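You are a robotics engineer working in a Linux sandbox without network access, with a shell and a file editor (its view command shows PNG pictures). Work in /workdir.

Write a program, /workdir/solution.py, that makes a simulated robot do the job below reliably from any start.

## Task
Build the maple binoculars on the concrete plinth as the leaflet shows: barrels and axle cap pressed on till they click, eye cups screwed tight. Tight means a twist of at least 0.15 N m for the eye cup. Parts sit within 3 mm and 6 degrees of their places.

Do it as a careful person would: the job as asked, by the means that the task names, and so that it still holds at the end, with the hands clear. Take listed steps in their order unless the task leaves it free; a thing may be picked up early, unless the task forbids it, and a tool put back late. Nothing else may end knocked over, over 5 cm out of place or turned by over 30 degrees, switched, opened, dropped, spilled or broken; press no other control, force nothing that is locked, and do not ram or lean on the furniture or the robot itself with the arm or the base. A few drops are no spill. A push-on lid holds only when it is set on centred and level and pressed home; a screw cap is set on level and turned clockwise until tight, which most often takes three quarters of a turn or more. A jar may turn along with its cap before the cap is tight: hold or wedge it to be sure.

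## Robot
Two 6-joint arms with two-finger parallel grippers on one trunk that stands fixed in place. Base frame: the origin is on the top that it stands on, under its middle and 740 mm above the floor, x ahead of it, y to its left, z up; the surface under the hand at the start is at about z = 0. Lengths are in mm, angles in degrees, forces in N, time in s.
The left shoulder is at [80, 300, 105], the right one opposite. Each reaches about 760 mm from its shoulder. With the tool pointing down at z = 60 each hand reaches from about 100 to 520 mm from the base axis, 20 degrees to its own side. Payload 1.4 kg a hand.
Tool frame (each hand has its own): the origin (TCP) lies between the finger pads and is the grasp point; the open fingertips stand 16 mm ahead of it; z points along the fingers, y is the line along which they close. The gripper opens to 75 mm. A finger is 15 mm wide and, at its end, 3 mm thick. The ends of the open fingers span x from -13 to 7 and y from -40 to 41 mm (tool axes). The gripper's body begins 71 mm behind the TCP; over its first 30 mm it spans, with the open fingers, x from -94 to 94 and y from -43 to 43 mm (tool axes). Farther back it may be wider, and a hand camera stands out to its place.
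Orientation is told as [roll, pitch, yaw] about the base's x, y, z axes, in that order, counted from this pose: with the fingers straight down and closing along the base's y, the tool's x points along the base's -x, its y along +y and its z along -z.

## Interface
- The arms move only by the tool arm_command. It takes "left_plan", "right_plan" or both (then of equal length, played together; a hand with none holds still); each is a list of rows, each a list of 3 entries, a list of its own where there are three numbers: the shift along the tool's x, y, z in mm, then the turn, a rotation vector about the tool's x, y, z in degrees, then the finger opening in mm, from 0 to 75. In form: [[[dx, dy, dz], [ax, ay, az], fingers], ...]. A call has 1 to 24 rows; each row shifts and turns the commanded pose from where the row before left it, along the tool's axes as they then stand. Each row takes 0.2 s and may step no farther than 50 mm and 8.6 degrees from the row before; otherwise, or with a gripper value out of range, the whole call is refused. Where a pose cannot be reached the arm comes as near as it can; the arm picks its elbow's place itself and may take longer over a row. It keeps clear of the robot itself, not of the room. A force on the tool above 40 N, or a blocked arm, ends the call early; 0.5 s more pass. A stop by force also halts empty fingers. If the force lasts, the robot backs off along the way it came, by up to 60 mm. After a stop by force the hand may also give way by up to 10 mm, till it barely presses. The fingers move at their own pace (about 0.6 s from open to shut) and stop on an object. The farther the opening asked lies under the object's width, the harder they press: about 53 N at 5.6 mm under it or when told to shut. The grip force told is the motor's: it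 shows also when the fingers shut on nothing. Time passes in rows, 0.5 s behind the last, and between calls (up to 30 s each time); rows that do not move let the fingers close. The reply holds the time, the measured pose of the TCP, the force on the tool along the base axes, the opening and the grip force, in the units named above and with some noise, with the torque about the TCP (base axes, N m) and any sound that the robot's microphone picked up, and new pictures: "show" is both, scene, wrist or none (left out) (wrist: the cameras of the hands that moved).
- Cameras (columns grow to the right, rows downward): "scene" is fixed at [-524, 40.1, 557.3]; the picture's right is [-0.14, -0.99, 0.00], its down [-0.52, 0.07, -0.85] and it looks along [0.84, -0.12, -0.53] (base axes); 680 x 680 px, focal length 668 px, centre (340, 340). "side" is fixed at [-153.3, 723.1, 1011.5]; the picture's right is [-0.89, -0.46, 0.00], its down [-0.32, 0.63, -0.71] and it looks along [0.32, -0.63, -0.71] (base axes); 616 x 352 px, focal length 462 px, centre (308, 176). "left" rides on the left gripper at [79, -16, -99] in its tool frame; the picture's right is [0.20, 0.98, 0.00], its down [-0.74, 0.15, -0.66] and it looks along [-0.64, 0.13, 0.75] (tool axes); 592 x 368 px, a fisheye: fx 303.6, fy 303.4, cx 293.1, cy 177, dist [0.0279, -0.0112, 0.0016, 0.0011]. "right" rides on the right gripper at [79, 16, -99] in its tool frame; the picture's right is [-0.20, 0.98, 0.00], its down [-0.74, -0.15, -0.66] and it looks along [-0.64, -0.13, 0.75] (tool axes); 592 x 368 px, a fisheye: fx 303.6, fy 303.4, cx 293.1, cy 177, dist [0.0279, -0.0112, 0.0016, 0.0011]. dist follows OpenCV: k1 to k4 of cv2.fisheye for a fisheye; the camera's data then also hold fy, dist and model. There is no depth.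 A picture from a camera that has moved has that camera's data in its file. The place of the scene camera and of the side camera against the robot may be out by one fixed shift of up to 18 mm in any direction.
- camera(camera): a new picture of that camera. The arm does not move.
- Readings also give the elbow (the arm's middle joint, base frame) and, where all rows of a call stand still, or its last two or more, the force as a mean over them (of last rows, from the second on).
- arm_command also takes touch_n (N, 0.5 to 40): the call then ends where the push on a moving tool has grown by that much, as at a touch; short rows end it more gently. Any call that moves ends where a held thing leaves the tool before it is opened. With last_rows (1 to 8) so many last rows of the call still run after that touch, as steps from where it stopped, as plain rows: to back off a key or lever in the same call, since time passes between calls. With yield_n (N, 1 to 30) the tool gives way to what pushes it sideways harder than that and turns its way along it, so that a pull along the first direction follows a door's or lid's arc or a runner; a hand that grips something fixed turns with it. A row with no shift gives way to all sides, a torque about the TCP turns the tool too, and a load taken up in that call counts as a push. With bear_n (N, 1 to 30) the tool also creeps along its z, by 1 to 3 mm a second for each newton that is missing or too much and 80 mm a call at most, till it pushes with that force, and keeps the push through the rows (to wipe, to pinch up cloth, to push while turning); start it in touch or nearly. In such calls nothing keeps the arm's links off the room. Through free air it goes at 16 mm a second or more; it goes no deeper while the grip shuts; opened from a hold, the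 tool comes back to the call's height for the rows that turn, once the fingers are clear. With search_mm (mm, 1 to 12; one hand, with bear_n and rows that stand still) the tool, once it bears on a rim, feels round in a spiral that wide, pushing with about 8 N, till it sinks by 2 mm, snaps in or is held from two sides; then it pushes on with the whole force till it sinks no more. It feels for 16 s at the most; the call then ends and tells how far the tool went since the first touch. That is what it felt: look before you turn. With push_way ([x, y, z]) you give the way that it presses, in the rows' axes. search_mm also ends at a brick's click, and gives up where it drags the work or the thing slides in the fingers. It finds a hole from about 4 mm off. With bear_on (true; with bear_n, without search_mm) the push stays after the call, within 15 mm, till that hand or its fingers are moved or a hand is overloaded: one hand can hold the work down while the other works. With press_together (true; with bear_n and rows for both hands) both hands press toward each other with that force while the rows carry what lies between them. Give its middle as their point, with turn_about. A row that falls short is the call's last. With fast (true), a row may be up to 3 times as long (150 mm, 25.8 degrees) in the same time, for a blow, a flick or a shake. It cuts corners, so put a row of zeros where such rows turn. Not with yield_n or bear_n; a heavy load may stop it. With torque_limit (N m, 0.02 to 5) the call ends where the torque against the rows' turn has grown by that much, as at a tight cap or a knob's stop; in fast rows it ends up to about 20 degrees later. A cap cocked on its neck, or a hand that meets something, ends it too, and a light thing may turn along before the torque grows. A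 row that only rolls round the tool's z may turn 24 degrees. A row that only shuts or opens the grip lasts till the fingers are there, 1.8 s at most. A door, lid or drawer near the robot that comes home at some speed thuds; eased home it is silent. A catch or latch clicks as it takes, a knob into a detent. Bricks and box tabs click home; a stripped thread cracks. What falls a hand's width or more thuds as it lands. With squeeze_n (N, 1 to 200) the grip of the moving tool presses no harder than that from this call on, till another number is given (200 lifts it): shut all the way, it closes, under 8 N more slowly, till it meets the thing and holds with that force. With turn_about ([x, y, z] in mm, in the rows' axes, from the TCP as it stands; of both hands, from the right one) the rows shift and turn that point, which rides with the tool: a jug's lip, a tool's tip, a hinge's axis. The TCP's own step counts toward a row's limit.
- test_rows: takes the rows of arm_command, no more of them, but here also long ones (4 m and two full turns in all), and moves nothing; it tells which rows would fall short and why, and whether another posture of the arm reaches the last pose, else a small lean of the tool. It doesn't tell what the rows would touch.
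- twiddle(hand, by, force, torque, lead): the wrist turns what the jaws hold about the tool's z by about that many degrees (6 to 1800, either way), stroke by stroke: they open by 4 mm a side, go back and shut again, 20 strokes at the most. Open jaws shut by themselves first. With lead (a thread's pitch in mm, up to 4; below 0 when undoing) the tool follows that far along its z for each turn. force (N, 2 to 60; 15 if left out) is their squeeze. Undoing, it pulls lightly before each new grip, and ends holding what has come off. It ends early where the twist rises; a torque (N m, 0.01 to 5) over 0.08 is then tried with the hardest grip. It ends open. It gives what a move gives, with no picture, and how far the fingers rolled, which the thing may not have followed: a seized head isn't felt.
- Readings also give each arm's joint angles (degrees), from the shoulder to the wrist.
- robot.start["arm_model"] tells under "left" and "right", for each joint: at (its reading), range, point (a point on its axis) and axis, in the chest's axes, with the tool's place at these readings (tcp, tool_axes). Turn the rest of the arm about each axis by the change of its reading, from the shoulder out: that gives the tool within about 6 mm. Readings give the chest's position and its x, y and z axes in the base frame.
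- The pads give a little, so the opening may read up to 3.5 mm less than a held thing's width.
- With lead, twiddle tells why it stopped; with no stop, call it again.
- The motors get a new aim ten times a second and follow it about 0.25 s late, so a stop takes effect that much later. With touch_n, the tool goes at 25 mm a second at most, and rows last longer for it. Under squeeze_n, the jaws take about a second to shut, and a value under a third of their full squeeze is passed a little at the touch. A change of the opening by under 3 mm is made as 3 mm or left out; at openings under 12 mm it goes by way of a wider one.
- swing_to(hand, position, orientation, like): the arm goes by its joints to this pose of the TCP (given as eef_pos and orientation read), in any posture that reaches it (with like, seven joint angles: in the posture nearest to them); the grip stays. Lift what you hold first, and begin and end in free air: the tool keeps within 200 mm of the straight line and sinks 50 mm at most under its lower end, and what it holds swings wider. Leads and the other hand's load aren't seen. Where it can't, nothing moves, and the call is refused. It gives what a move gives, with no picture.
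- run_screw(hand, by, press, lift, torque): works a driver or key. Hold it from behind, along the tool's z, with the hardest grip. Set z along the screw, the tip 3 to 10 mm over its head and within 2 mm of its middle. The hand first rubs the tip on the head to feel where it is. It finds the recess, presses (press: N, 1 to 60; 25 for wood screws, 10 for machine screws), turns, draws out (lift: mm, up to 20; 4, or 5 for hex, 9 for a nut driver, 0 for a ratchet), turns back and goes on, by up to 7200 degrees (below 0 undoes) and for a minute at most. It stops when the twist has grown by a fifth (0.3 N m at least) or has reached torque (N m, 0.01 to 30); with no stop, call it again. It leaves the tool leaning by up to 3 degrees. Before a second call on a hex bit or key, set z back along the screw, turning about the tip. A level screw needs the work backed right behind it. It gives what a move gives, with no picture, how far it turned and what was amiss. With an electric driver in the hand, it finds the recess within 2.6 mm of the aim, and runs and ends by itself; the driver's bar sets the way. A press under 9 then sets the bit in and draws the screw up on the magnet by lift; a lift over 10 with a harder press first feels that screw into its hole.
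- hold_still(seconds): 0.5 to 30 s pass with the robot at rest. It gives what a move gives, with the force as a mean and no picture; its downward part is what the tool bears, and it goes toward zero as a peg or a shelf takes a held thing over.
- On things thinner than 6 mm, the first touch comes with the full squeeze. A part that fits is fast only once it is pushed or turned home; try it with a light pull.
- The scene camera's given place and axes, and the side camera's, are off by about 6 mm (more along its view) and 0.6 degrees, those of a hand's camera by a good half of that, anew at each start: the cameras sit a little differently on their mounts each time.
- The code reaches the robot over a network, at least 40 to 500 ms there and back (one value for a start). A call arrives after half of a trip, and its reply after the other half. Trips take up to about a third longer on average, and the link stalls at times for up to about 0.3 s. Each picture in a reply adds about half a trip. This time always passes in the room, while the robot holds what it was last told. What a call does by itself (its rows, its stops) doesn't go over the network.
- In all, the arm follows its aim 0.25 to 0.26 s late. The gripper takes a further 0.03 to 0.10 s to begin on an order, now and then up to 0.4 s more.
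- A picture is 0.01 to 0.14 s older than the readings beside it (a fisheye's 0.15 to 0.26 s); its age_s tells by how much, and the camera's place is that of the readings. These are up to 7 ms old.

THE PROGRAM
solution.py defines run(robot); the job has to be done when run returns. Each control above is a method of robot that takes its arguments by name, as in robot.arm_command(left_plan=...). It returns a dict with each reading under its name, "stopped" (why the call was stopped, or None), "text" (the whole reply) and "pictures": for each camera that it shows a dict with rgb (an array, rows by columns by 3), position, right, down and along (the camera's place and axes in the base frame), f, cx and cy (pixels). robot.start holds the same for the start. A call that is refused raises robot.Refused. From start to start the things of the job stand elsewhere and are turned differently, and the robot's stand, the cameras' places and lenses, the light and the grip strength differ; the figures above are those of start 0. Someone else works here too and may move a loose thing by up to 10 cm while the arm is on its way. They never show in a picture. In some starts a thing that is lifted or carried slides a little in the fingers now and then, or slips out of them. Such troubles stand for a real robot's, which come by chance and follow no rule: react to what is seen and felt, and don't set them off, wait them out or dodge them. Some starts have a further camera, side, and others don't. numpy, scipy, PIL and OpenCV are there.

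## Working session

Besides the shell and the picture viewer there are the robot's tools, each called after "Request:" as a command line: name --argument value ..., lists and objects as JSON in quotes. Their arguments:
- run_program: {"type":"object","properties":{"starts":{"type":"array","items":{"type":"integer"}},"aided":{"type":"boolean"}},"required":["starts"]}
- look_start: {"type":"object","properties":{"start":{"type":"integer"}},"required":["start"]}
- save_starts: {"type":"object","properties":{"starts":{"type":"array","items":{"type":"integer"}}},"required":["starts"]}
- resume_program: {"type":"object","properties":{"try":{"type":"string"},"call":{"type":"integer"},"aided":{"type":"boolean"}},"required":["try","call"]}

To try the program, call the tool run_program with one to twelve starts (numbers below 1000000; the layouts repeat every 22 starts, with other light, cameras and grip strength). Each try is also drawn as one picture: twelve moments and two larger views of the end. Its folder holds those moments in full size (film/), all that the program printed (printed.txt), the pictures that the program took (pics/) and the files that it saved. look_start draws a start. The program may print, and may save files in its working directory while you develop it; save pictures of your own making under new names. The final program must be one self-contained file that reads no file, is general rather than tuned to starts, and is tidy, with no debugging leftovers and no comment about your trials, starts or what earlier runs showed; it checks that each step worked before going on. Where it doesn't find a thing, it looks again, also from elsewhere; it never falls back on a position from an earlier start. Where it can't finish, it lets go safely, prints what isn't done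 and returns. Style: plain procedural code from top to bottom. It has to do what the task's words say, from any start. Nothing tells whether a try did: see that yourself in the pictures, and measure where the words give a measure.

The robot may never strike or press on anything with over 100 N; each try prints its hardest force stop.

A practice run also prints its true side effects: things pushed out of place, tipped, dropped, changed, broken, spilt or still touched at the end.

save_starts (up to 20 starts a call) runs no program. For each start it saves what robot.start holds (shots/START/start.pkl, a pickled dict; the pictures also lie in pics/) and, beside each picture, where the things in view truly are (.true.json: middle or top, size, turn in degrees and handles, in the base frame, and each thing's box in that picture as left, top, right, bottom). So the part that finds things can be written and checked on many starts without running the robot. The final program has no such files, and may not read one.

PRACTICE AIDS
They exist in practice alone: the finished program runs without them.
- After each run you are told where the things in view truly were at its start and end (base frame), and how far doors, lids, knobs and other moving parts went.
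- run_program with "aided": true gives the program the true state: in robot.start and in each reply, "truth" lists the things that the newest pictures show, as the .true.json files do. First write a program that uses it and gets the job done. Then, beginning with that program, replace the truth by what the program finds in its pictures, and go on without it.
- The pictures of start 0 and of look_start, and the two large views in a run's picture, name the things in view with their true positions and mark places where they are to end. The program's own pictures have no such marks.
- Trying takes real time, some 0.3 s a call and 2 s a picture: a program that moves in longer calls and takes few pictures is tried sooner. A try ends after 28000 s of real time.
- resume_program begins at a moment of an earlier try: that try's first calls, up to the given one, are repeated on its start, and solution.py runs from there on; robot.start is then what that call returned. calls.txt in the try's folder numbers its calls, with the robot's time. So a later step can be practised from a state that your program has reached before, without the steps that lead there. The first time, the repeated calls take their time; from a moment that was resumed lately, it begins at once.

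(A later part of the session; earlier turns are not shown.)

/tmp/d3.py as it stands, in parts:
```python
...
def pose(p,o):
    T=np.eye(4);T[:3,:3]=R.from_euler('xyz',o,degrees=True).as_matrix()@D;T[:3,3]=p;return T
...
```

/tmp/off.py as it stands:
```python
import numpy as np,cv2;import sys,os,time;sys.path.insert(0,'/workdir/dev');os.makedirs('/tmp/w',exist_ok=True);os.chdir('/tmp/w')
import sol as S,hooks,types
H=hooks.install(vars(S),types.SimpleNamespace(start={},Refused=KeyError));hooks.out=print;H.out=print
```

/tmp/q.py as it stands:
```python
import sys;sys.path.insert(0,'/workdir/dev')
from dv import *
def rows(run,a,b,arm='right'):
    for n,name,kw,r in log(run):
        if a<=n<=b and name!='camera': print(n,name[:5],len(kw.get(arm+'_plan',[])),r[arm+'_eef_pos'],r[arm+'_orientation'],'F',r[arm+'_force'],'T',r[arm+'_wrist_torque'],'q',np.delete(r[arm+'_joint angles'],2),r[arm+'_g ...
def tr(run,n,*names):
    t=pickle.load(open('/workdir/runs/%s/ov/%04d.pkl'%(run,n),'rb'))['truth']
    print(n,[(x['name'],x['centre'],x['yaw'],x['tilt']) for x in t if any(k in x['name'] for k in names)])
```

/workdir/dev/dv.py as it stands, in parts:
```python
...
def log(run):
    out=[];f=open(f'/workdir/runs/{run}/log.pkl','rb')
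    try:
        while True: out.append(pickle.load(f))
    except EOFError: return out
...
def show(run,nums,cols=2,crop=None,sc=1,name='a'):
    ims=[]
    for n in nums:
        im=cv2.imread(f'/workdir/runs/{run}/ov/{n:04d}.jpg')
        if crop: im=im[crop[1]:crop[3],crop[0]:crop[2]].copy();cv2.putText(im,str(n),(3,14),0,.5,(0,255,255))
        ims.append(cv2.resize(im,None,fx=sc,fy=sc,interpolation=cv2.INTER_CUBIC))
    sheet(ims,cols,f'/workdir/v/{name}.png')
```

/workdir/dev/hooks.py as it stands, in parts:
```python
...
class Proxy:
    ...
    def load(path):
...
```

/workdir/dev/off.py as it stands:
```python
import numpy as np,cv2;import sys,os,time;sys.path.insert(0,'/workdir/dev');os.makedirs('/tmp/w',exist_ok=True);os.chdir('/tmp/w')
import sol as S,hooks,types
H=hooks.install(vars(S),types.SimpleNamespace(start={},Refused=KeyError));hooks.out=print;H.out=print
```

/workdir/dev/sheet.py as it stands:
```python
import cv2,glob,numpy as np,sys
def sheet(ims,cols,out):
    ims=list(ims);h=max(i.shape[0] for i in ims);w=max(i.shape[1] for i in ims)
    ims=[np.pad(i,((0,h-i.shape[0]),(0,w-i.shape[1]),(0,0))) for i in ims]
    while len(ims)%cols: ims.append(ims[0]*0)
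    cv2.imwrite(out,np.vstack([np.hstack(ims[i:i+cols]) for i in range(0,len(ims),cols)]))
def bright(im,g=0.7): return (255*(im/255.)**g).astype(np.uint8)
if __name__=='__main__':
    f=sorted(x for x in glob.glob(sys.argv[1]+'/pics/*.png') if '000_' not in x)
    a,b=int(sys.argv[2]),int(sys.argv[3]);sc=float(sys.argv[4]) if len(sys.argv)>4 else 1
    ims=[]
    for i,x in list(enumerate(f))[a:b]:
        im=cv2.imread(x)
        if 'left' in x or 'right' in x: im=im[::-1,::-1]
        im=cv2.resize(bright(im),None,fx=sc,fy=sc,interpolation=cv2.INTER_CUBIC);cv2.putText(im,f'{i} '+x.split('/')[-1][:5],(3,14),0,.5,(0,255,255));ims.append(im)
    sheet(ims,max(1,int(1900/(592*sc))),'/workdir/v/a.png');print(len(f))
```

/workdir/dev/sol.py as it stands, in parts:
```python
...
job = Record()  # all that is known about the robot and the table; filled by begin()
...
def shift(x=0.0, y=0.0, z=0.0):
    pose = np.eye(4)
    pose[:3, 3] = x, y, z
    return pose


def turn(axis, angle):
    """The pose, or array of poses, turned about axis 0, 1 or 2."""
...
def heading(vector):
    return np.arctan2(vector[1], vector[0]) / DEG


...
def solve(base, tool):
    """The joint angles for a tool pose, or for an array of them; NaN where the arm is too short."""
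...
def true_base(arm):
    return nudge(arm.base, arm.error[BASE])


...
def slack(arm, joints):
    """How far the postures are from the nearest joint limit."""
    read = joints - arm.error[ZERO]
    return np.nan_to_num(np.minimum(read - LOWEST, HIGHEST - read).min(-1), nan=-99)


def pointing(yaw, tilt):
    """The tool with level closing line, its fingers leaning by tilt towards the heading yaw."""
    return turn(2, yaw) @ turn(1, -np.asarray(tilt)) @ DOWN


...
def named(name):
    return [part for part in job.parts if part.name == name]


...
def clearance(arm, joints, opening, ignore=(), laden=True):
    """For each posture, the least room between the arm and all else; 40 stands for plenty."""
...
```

View /workdir/v/a.png

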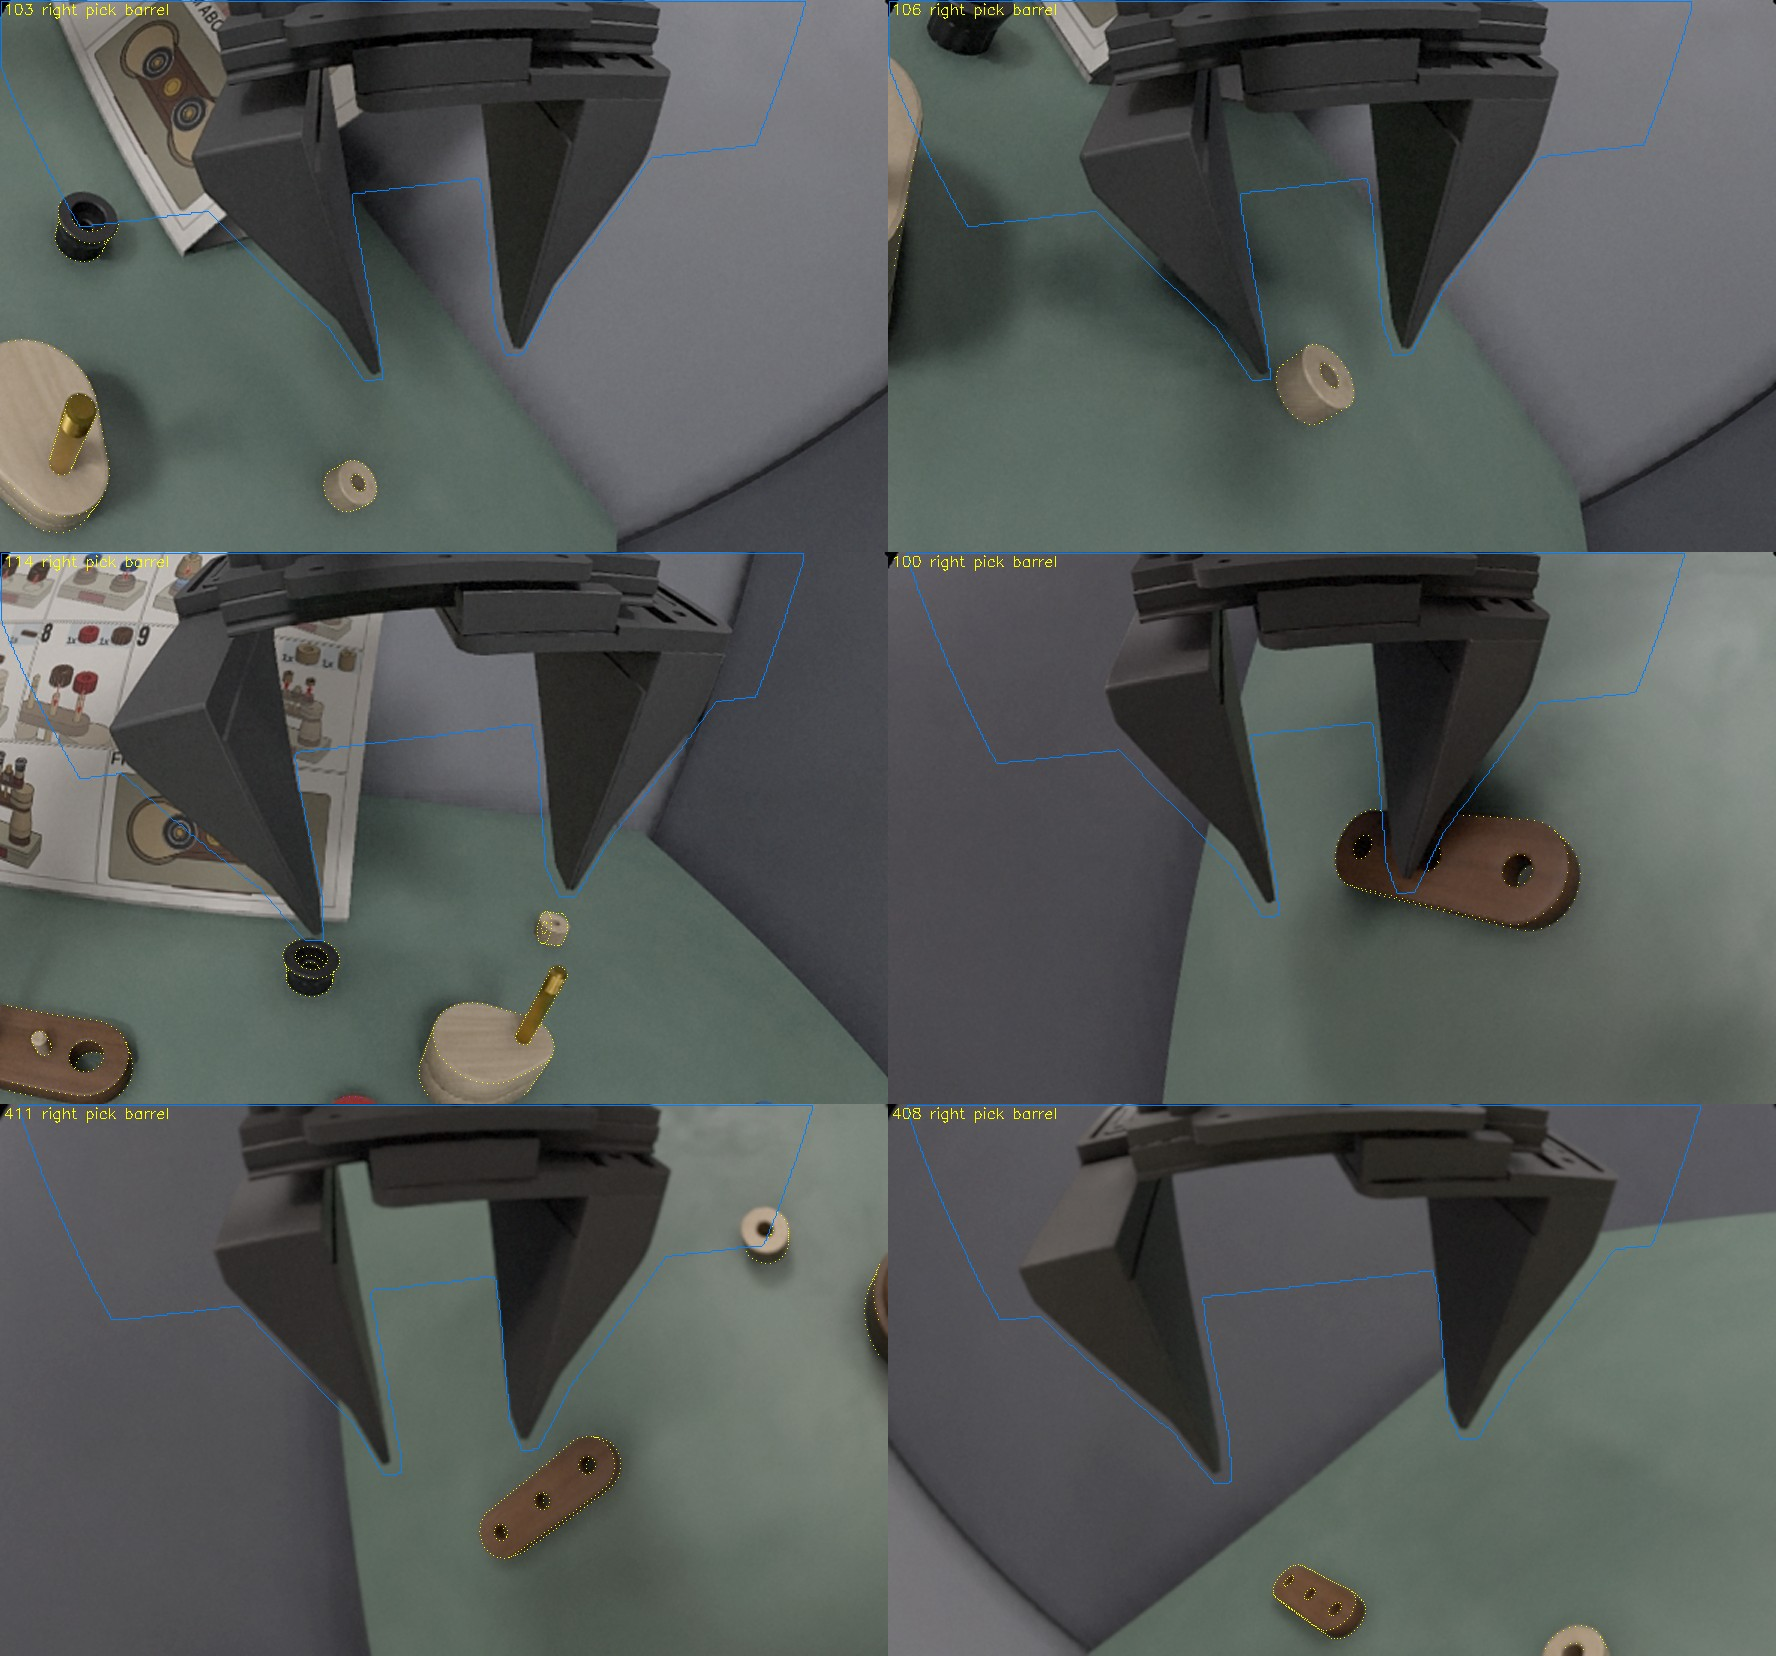

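```bash
cd /workdir; cat > /tmp/dg2.py <<'EOF'
exec(open('/tmp/off.py').read())
from dv import *
for snap,name in (('035_start26/st/0038_drag','lens'),('035_start26/st/0137_drag','yoke'),('035_start24/st/0099_drag','short eyepiece'),('035_start24/st/0041_drag','lens')):
    H.load(snap);arm=S.job.arms['right'];part=max(S.named(name),key=lambda p:p.pose[0,3])
    print(snap,part.pose[:2,3],'r %.0f'%S.norm((part.pose-S.true_base(arm))[:2,3]),'base',arm.error[:6],'zero',arm.error[S.ZERO],'flex',arm.error[S.FLEX])
    yaw=S.heading(part.pose[:3,3]-arm.base[:3,3]);u=S.turn(2,yaw)[:3,0]
    print('   wall room',(S.job.walls[:,2]-part.pose[:2,3]@S.job.walls[:,:2].T).min())
    for tilt in(42,48,54,60):
      for roll in (-112,112):
        o=[]
        for d in (0,10,20,30,40):
            T=S.shift(*part.pose[:3,3]+d*u+[0,0,10])@S.pointing(yaw,tilt)@S.turn(2,roll)@S.inv(S.PINCH);q=S.solve(S.true_base(arm),T)
            o.append('%5.1f/%5.1f'%(S.slack(arm,q),S.clearance(arm,q[None],0,[part])[0]) if np.isfinite(q).all() else '     -     ')
        print('  ',tilt,roll,*o)
EOF
python3 /tmp/dg2.py
```

```text
035_start26/st/0038_drag [ 759.75 -282.96] r 705 base [-4.92 -0.57  0.82  0.05 -1.1  -0.  ] zero [-0.26  0.11  0.95 -0.97  0.85 -0.64] flex [ 0.    0.05 -0.06  0.32  1.06  0.  ]
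   wall room 209.40487985701355
   42 -112  -4.0/ -9.7      -           -           -           -     
   42 112  -3.8/  8.6      -           -           -           -     
   48 -112   9.5/-12.8   9.5/ -9.5  -4.0/ -6.1      -           -     
   48 112   8.2/ -3.0   8.2/ -3.0  -3.8/ -3.0      -           -     
   54 -112   9.2/-16.5   9.2/-14.6   9.1/-14.6   8.0/-14.6      -     
   54 112   7.9/-14.6   7.9/-14.6   7.8/-14.6   7.8/-14.6      -     
   60 -112   8.9/-26.3   8.8/-26.3   8.8/-26.3   8.8/-26.3   8.7/-26.3
   60 112   7.6/-26.3   7.6/-26.3   7.5/-26.3   7.5/-26.3   7.5/-26.3
035_start26/st/0137_drag [ 756.64 -479.71] r 722 base [-2.05  2.24  0.07  0.06 -1.07 -0.  ] zero [-0.45  0.14  0.86 -1.12  0.94 -0.59] flex [ 0.    0.05 -0.05  0.58  1.05  0.  ]
   wall room 162.39586927019377
   42 -112      -           -           -           -           -     
   42 112      -           -           -           -           -     
   48 -112   2.4/ -3.1      -           -           -           -     
   48 112   2.1/ -3.1      -           -           -           -     
   54 -112   8.8/-14.8   8.7/-14.8  -3.2/-14.8      -           -     
   54 112   8.2/-14.8   8.2/-14.8  -3.6/-14.8      -           -     
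   60 -112   8.4/-26.4   8.4/-26.4   8.3/-26.4   4.3/-26.4      -     
   60 112   7.9/-26.4   7.9/-26.4   7.9/-26.4   4.0/-26.4      -     
035_start24/st/0099_drag [ 770.37 -320.11] r 708 base [ 2.58 -2.33  0.04 -0.37 -1.09 -0.  ] zero [-0.47  0.25  0.23 -2.86 -2.95 -2.09] flex [ 0.    0.05 -0.03  0.59  0.8   0.  ]
   wall room 228.16825414075964
   42 -112      -           -           -           -           -     
   42 112      -           -           -           -           -     
   48 -112  11.3/ -3.0   8.1/ -3.0      -           -           -     
   48 112   6.4/-20.3   6.4/-15.3      -           -           -     
   54 -112  11.0/-14.7  11.0/-14.7  10.9/-14.7   4.3/-14.7      -     
   54 112   6.1/-33.1   6.1/-28.8   6.0/-22.2   4.7/-19.2      -     
   60 -112  10.7/-26.3  10.7/-26.3  10.6/-26.3  10.6/-26.3   9.6/-26.3
   60 112   5.8/-35.9   5.7/-34.9   5.7/-34.6   5.7/-33.7   5.6/-28.0
035_start24/st/0041_drag [ 715.02 -508.07] r 683 base [ 3.24 -3.02  3.   -0.41 -0.99 -0.  ] zero [-0.24  0.27  0.64 -3.19 -2.95 -2.05] flex [ 0.    0.05 -0.03  0.39  1.18  0.  ]
   wall room 177.19934046510605
   42 -112  11.5/-14.2  11.4/-14.3   0.6/-13.2      -           -     
   42 112   7.0/-21.3   6.9/-21.3   1.1/-21.3      -           -     
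   48 -112  11.2/-23.0  11.2/-23.0  11.1/-23.0  11.1/-19.9   0.4/-11.2
   48 112   6.7/-32.0   6.7/-31.9   6.6/-31.9   6.6/-29.1   0.9/-22.5
   54 -112  10.9/-32.1  10.9/-32.1  10.8/-32.1  10.8/-25.9  10.7/-18.7
   54 112   6.4/-35.6   6.4/-35.6   6.4/-35.6   6.3/-35.0   6.3/-25.6
   60 -112  10.6/-36.2  10.5/-36.2  10.5/-36.2  10.4/-30.4  10.4/-26.3
   60 112   6.1/-37.1   6.1/-37.1   6.0/-37.1   6.0/-35.4   5.9/-26.3
```

```bash
cd /workdir/runs; f(){ grep -v "stops so far" $1/log.txt | grep -v "^    [0-9]" | awk -v a=$2 -v b=$3 '{n=$1; gsub(/[^0-9]/,"",n); if(substr($1,1,1)=="[") cur=n+0; if(cur>=a&&cur<=b) print}' | cut -c1-210; }; f 035_start27 60 120; echo; f 035_start34 125 146
```

```text
[60]  look r 18 HELD 86% step [ 0.06 -0.04  0.25 -0.05 -0.23  0.09] pli0:86 bar1:86
[63]  look r 18 HELD 91% step [ 0.07 -0.03  0.18 -0.02 -0.23  0.03] pli0:87 bar1:91 len3:100
[67]  look r 18  pli0:82
[67] move_nearer -> [251.63 -79.83   0.01] slant 0.0
[67] move_nearer barrel
[67]  best_move -> cost 10.3 onward 2.6
[67]  pick right barrel2 at [ 323. -346.] slant 102 w 56 cost 10.3 tilt -27 q [-32.  29. 101.  70. -26.  23.] -> [ 284. -496.   13.] slant 28 q [-59.   3. 128.  37. -45. -64.]
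[71]   look r 18  
[74]   look r 18  rin7:96 bar2:90
[76]   settle 1 steps [-0.97  0.01 -2.77 -0.01  0.03 -0.05] -> [ 0.26 -0.46 -0.76 -0.03 -0.19 -0.08] 1.0
[78]   look r 18  rin7:96 bar2:90
   !! #79 stopped in row 11 (right hand): the held thing left the tool; the commanded pose is now the measured one stopped in row 11 (right hand): the held thing left the tool; the commanded pose is now the mea
[79] PRINT Trying again: the right arm was stopped on its way.
[81] PRINT Trying again: the barrel has slipped out.
[82] search ['barrel']
[84]  look r 18  pli0:100
[84] move_nearer barrel
[84]  best_move -> cost 6.7 onward 2.7
[84]  pick right barrel2 at [ 418. -299.] slant 100 w 56 cost 6.7 tilt 50 q [-17.   3. 131.  17. -43. -51.] -> [ 284. -496.    7.] slant 14 q [-68.  15. 125.  47. -36.  80.]
[86]   look r 18  pli0:72
[89]   look r 18  bar2:76 pli0:95
[92]   settle 2 steps [-1.8   2.61 -1.47 -0.12  0.32  0.08] -> [-0.35  0.07  0.1  -0.41  0.04 -0.6 ] 0.5
[94]   look r 18  len9:100 bar2:81 pli0:84
   !! #95 stopped in row 6 (right hand): the held thing left the tool; the commanded pose is now the measured one stopped in row 6 (right hand): the held thing left the tool; the commanded pose is now the measu
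[95] PRINT Trying again: the right arm was stopped on its way.
[97] PRINT Trying again: the barrel has slipped out.
[98] search ['barrel']
[100]  look r 18  pli0:99
[100] move_nearer barrel
[100]  best_move -> cost 22.3 onward 2.7
[100]  pick right barrel2 at [ 393. -250.] slant 101 w 56 cost 22.3 tilt -30 q [-17.  42.  88.  84. -31.  82.] -> [ 284. -488.   13.] slant 28 q [-22.   4. 126.  38.  42.  54.]
[103]   look r 18  pli0:98
[106]   look r 18  rin15:97 pli0:90 yok6:85 bar2:85
[118]   settle 11 steps [-3.35  1.   -4.6   0.22  0.44  0.09] -> [-5.59  1.69 -3.57  0.43  1.16  0.09] 5.7
[118] PRINT Trying again: the hand does not get round the barrel.
[118] PRINT dev budget

[125]  look r 17  
[127]  look r 18  
[127] move_nearer eye cup
[127]  best_move -> cost 11.3 onward 4.7
[127]  pick right eye cup17 at [ 713. -242.] slant 83 w 26 cost 11.3 tilt 42 q [  5.  58.  53.  24.  -7. -27.] -> [ 388. -520.    3.] slant 14 q [-17.  28. 103.  47.  26. -89.]
[130]   look r 18  
[132]   look r 18  len13:100 cup17:70
[138]   settle 5 steps [ 0.28  1.32 -2.46 -0.38  0.1   0.36] -> [ 0.5   0.22 -0.11 -0.35  0.07 -0.34] 0.6
[140]   look r 18  len13:100 cup17:64
   !! #141 stopped in row 9 (right hand): the held thing left the tool; the commanded pose is now the measured one stopped in row 9 (right hand): the held thing left the tool; the commanded pose is now the meas
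[141] PRINT Trying again: the right arm was stopped on its way.
[143] PRINT Trying again: the eye cup has slipped out.
[144] search ['eye cup']
[146]  look r 18  
[146] move_nearer eye cup
[146]  best_move -> None
[146]  drag_nearer eye cup [ 806.15 -258.02]
[146] PRINT Trying again: index 0 is out of bounds for axis 0 with size 0.
Traceback (most recent call last):
  File "solution.py", line 2456, in persist
    if action(*arguments):
       ~~~~~~^^^^^^^^^^^^
  File "solution.py", line 2396, in prepare
    move_nearer(*found)
    ~~~~~~~~~~~^^^^^^^^
  File "/workdir/dev/hooks.py", line 86, in w
    try: r=f(*a,**k)
           ~^^^^^^^^
  File "solution.py", line 2039, in move_nearer
    drag_nearer(part)
    ~~~~~~~~~~~^^^^^^
  File "/workdir/dev/hooks.py", line 86, in w
    try: r=f(*a,**k)
           ~^^^^^^^^
  File "solution.py", line 2011, in drag_nearer
    drag = best_drag(part)
  File "/workdir/dev/hooks.py", line 86, in w
    try: r=f(*a,**k)
           ~^^^^^^^^
  File "solution.py", line 1998, in best_drag
    for beyond, point in zip(norm(line - line[0], axis=1), line):
                                         ~~~~^^^
IndexError: index 0 is out of bounds for axis 0 with size 0
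```

```bash
cd /workdir; python3 - <<'EOF'
exec(open('/tmp/q.py').read())
def rw(run,a,b,arm='right'):
    for n,name,kw,r in log(run):
        if a<=n<=b and name!='camera': print(n,name[:5],len(kw.get(arm+'_plan',[])),kw.get(arm+'_plan',[[0,0,0]])[-1][2],r[arm+'_eef_pos'],'F',r[arm+'_force'],'w',r[arm+'_gripper_width'],'grip',r[arm+'_grip_force'],r.get('heard') or '',str(r['stopped'] or '')[:30])
rw('035_start27',55,58);rw('035_start27',76,81);rw('035_start27',92,96);rw('035_start34',138,142)
tr('035_start27',74,'barrel');tr('035_start27',78,'barrel');tr('035_start27',89,'barrel');tr('035_start27',94,'barrel')
show('035_start27',[74,78,89,94],2)
ims=[cv2.imread(f'/workdir/runs/035_start27/ov/{n:04d}.jpg') for n in (78,94,106)]+[cv2.imread(f'/workdir/runs/035_start34/ov/{n:04d}.jpg') for n in (127,132,140)]
sheet(ims,2,'v/a.png')
EOF
cd runs; f(){ grep -v "stops so far" $1/log.txt | grep -v "^    [0-9]" | awk -v a=$2 -v b=$3 '{n=$1; gsub(/[^0-9]/,"",n); if(substr($1,1,1)=="[") cur=n+0; if(cur>=a&&cur<=b) print}' | cut -c1-160; }; f 035_start34 105 125
```

```text
56 arm_c 13 46.03809523809524 [265.4, -97.5, 137.2] F [0.4, 0.8, 0.4] w 54.0 grip 57.6  
57 swing 0 0 [265.7, -97.9, 137.2] F [1.0, 2.8, -0.6] w 54.0 grip 58.0  
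58 arm_c 24 46.03809523809524 [241.5, -83.7, 125.0] F [1.6, 7.3, 1.7] w 54.0 grip 58.2  
76 arm_c 3 74.03809523809524 [328.6, -368.2, 33.5] F [-1.8, 0.8, -0.9] w 74.2 grip 0.0  
77 arm_c 2 0.0 [328.8, -368.2, 33.7] F [-1.8, 1.1, -1.0] w 54.2 grip 58.1  
79 arm_c 13 46.03809523809524 [329.1, -368.7, 134.2] F [1.4, 0.5, -0.3] w 47.3 grip 0.1  stopped in row 11 (right hand)
80 swing 0 0 [329.3, -368.4, 134.2] F [-3.1, 2.7, -2.7] w 47.3 grip 0.0  
81 arm_c 4 46.03809523809524 [329.5, -368.0, 146.2] F [-0.6, 0.5, 0.0] w 47.3 grip 0.0  
92 arm_c 3 74.03809523809524 [407.6, -319.0, 35.9] F [1.3, 0.0, -0.5] w 74.9 grip 0.0  
93 arm_c 2 0.0 [407.6, -319.1, 36.0] F [-0.8, 0.2, -0.2] w 54.2 grip 58.2  
95 arm_c 13 46.03809523809524 [409.9, -317.5, 94.4] F [-0.3, 0.3, -0.4] w 47.3 grip 0.0  stopped in row 6 (right hand):
96 swing 0 0 [409.9, -318.7, 94.2] F [-0.7, 1.3, -0.2] w 47.3 grip 0.2  
138 arm_c 3 44.4 [696.0, -244.9, 24.4] F [0.3, 0.2, -0.7] w 43.9 grip 0.0  
139 arm_c 2 0.0 [696.7, -245.1, 25.1] F [1.7, 0.6, 0.0] w 27.2 grip 53.9  
141 arm_c 13 16.4 [697.1, -246.7, 109.9] F [-0.3, 0.3, -0.6] w 17.3 grip 0.0  stopped in row 9 (right hand):
142 swing 0 0 [697.3, -245.9, 110.8] F [7.7, 1.1, 1.9] w 17.3 grip 0.1  
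74 [('maple barrel', [257.0, -82.0, 38.0], 172.0, 0), ('maple barrel', [344.0, -380.0, 24.0], -61.0, 101)]
78 [('maple barrel', [257.0, -82.0, 38.0], 172.0, 0), ('maple barrel', [343.0, -381.0, 24.0], -58.0, 101)]
89 [('maple barrel', [257.0, -82.0, 38.0], 172.0, 0), ('maple barrel', [394.0, -328.0, 24.0], -12.0, 101)]
94 [('maple barrel', [257.0, -82.0, 38.0], 172.0, 0), ('maple barrel', [395.0, -328.0, 24.0], -11.0, 101)]
[108]  look l 18  pli0:80
[108] move_nearer -> [337.51 -37.83  -0.02] slant 0.1
[108] move_nearer eye cup
[108]  best_move -> None
[108]  drag_nearer eye cup [ 742.66 -224.29]
[108]   best_drag -> right cost 36 pinch [ 744.65 -224.07   23.76] way [-0.85 -0.52  0.  ]
[115]   look r 18  
[117]   look r 18  len13:100 cup17:78
[120]   settle 2 steps [  3.02   0.57 -13.08  -0.27   0.22   0.07] -> [ 0.52  0.57 -1.31 -0.27  0.1   0.07] 0.6
[122]  drag_nearer -> F [1.5, 0.0, -0.2]
[122] move_nearer -> [ 742.45 -224.35   -0.04] slant 0.0
[122] search ['eye cup']
[125]  look r 17  
```

View /workdir/v/a.png

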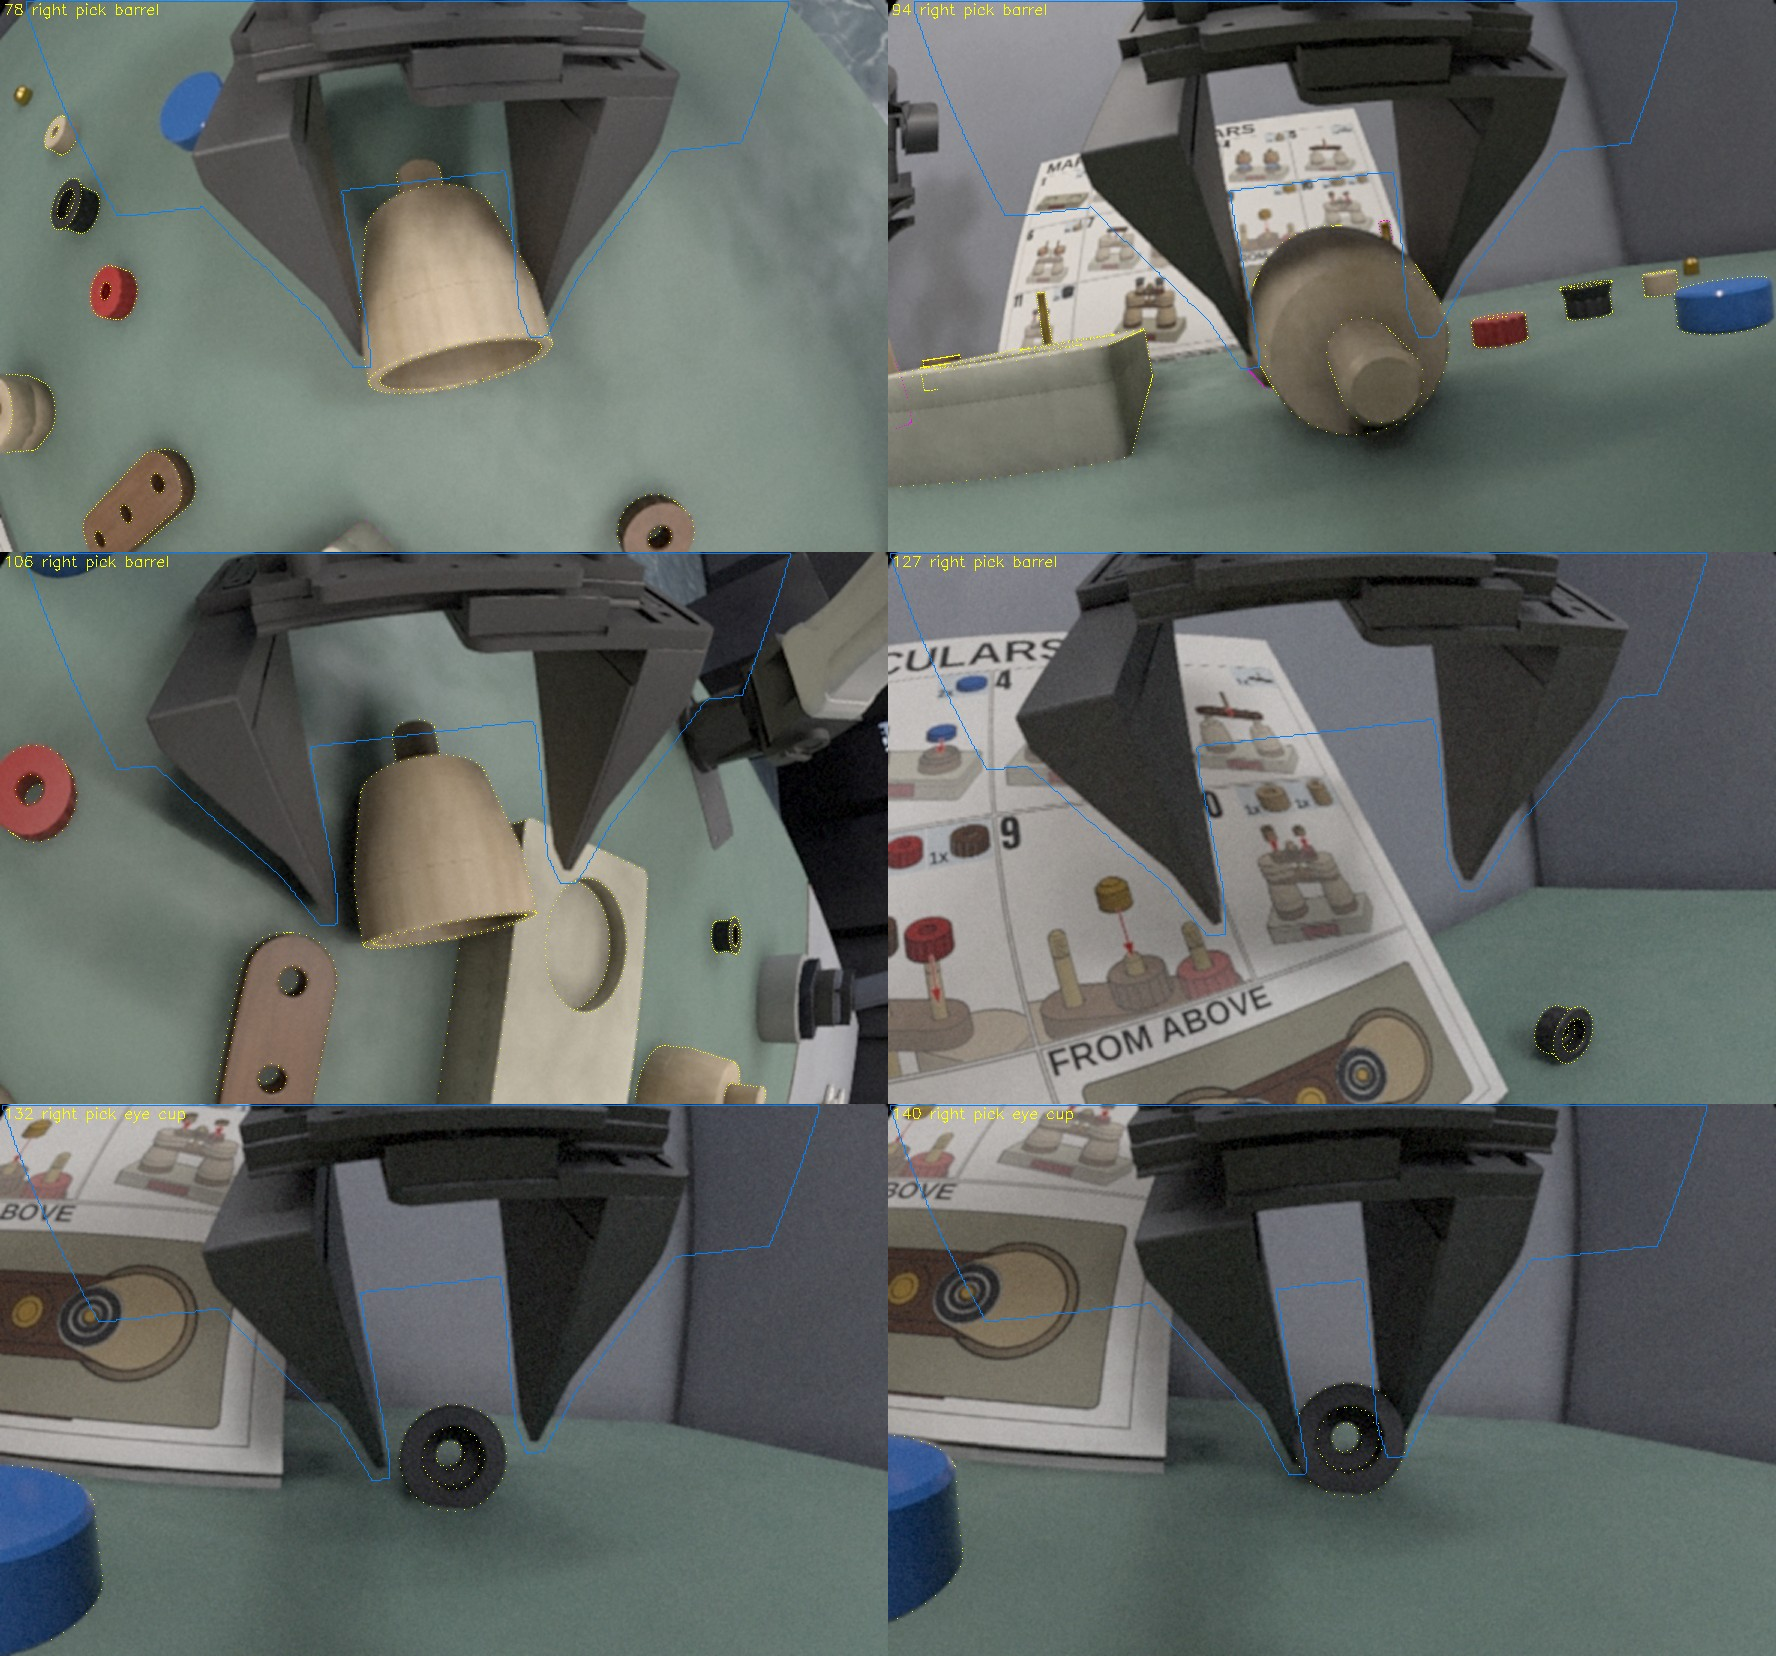

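```bash
cd /workdir; cat > solution.py <<'EOF'
import numpy as np
from scipy.spatial.transform import Rotation as Ro
def run(robot):
    r=robot.start
    R=Ro.from_euler('xyz',r['right_orientation'],degrees=True).as_matrix()@np.diag([-1,1,-1])
    up=R.T@[0,0,1.]
    for i in range(12):
        r=robot.arm_command(right_plan=[[(up*5).tolist(),[0,0,0],46]]*2+[[[0,0,0],[0,0,0],46]]*2)
        c=robot.camera(camera='right')
        t=[x for x in c['truth'] if 'barrel' in x['name'] and x['centre'][1]<-200]
        print(r['clock'],r['right_eef_pos'],r['right_gripper_width'],r['right_grip_force'],(r['stopped'] or '')[:50],[(x['centre'],x['yaw'],x['tilt']) for x in t])
        if r['stopped']: break
EOF
grep -n -E "^ *7[6-9]" runs/035_start27/calls.txt | cut -c1-150
```

```text
76:76 198.2 s arm_command
77:77 200.3 s arm_command
78:78 200.7 s camera
79:79 204.5 s arm_command
```

Request:
resume_program --try "035_start27" --call 77 --aided true

```text
start 27: the program ran to its end; ended at 219 s after 16 calls; force stops 0; side effects: none; picture: runs/036_start27/film.png
truly, at the start (base frame, mm): concrete plinth middle [359.0, -176.0, 16.0], turned -121.0 degrees; axle bridge middle [446.0, -51.0, 37.0], turned 128.0 degrees; eyepiece yoke middle [461.0, -230.0, 6.0], turned 55.0 degrees; lens hood middle [323.0, 192.0, 17.0], turned -96.0 degrees; objective lens middle [226.0, 29.0, 8.0], turned 18.0 degrees; prism housing middle [131.0, 80.0, 39.0], turned 70.0 degrees; lens hood middle [396.0, -549.0, 17.0], turned 10.0 degrees; objective lens middle [493.0, -432.0, 8.0], turned -20.0 degrees; prism housing middle [574.0, -237.0, 39.0], turned 32.0 degrees; long eyepiece middle [322.0, 41.0, 13.0], turned 84.0 degrees; short eyepiece middle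 [625.0, -411.0, 7.0], turned 65.0 degrees; dioptre ring middle [507.0, -330.0, 6.0], turned 138.0 degrees; focus ring middle [244.0, -307.0, 7.0], turned -56.0 degrees; maple barrel middle [260.0, -88.0, 24.0], turned 110.0 degrees; eye cup middle [124.0, -135.0, 9.0], turned 175.0 degrees; maple barrel middle [344.0, -380.0, 24.0], turned -61.0 degrees
truly, at the end (base frame, mm): concrete plinth middle [359.0, -176.0, 16.0], turned -121.0 degrees; axle bridge middle [406.0, -15.0, 37.0], turned 128.0 degrees; eyepiece yoke middle [461.0, -230.0, 6.0], turned 55.0 degrees; lens hood middle [323.0, 192.0, 17.0], turned -96.0 degrees; objective lens middle [226.0, 29.0, 8.0], turned 18.0 degrees; prism housing middle [131.0, 80.0, 39.0], turned 70.0 degrees; lens hood middle [396.0, -549.0, 17.0], turned 10.0 degrees; objective lens middle [493.0, -432.0, 8.0], turned -20.0 degrees; prism housing middle [574.0, -237.0, 39.0], turned 32.0 degrees; long eyepiece middle [322.0, 41.0, 13.0], turned 84.0 degrees; short eyepiece middle [625.0, -411.0, 7.0], turned 65.0 degrees; dioptre ring middle [507.0, -330.0, 6.0], turned 138.0 degrees; focus ring middle [244.0, -307.0, 7.0], turned -56.0 degrees; maple barrel middle [257.0, -82.0, 38.0], turned 172.0 degrees; eye cup middle [124.0, -135.0, 9.0], turned 175.0 degrees; maple barrel middle [427.0, -335.0, 24.0], turned 131.0 degrees
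202.0 [328.5, -368.3, 35.5] 54.2 58.3  [([343.0, -381.0, 26.0], -58.0, 101)]
204.2 [328.5, -368.3, 41.9] 54.2 58.1  [([343.0, -380.0, 32.0], -57.0, 102)]
206.5 [329.5, -368.6, 51.8] 54.2 58.4  [([344.0, -381.0, 41.0], -56.0, 102)]
208.7 [328.5, -368.3, 62.8] 54.2 58.1  [([343.0, -380.0, 52.0], -57.0, 102)]
210.9 [328.5, -368.2, 70.7] 54.0 57.9  [([343.0, -380.0, 60.0], -56.0, 102)]
213.3 [329.8, -368.8, 81.5] 54.0 57.7  [([344.0, -381.0, 71.0], -57.0, 102)]
215.5 [330.2, -369.2, 91.5] 54.0 57.2  [([344.0, -381.0, 81.0], -57.0, 102)]
218.4 [329.2, -368.8, 102.0] 45.6 0.0 stopped in row 4 (right hand): the held thing left [([424.0, -331.0, 24.0], 131.0, 101)]
```

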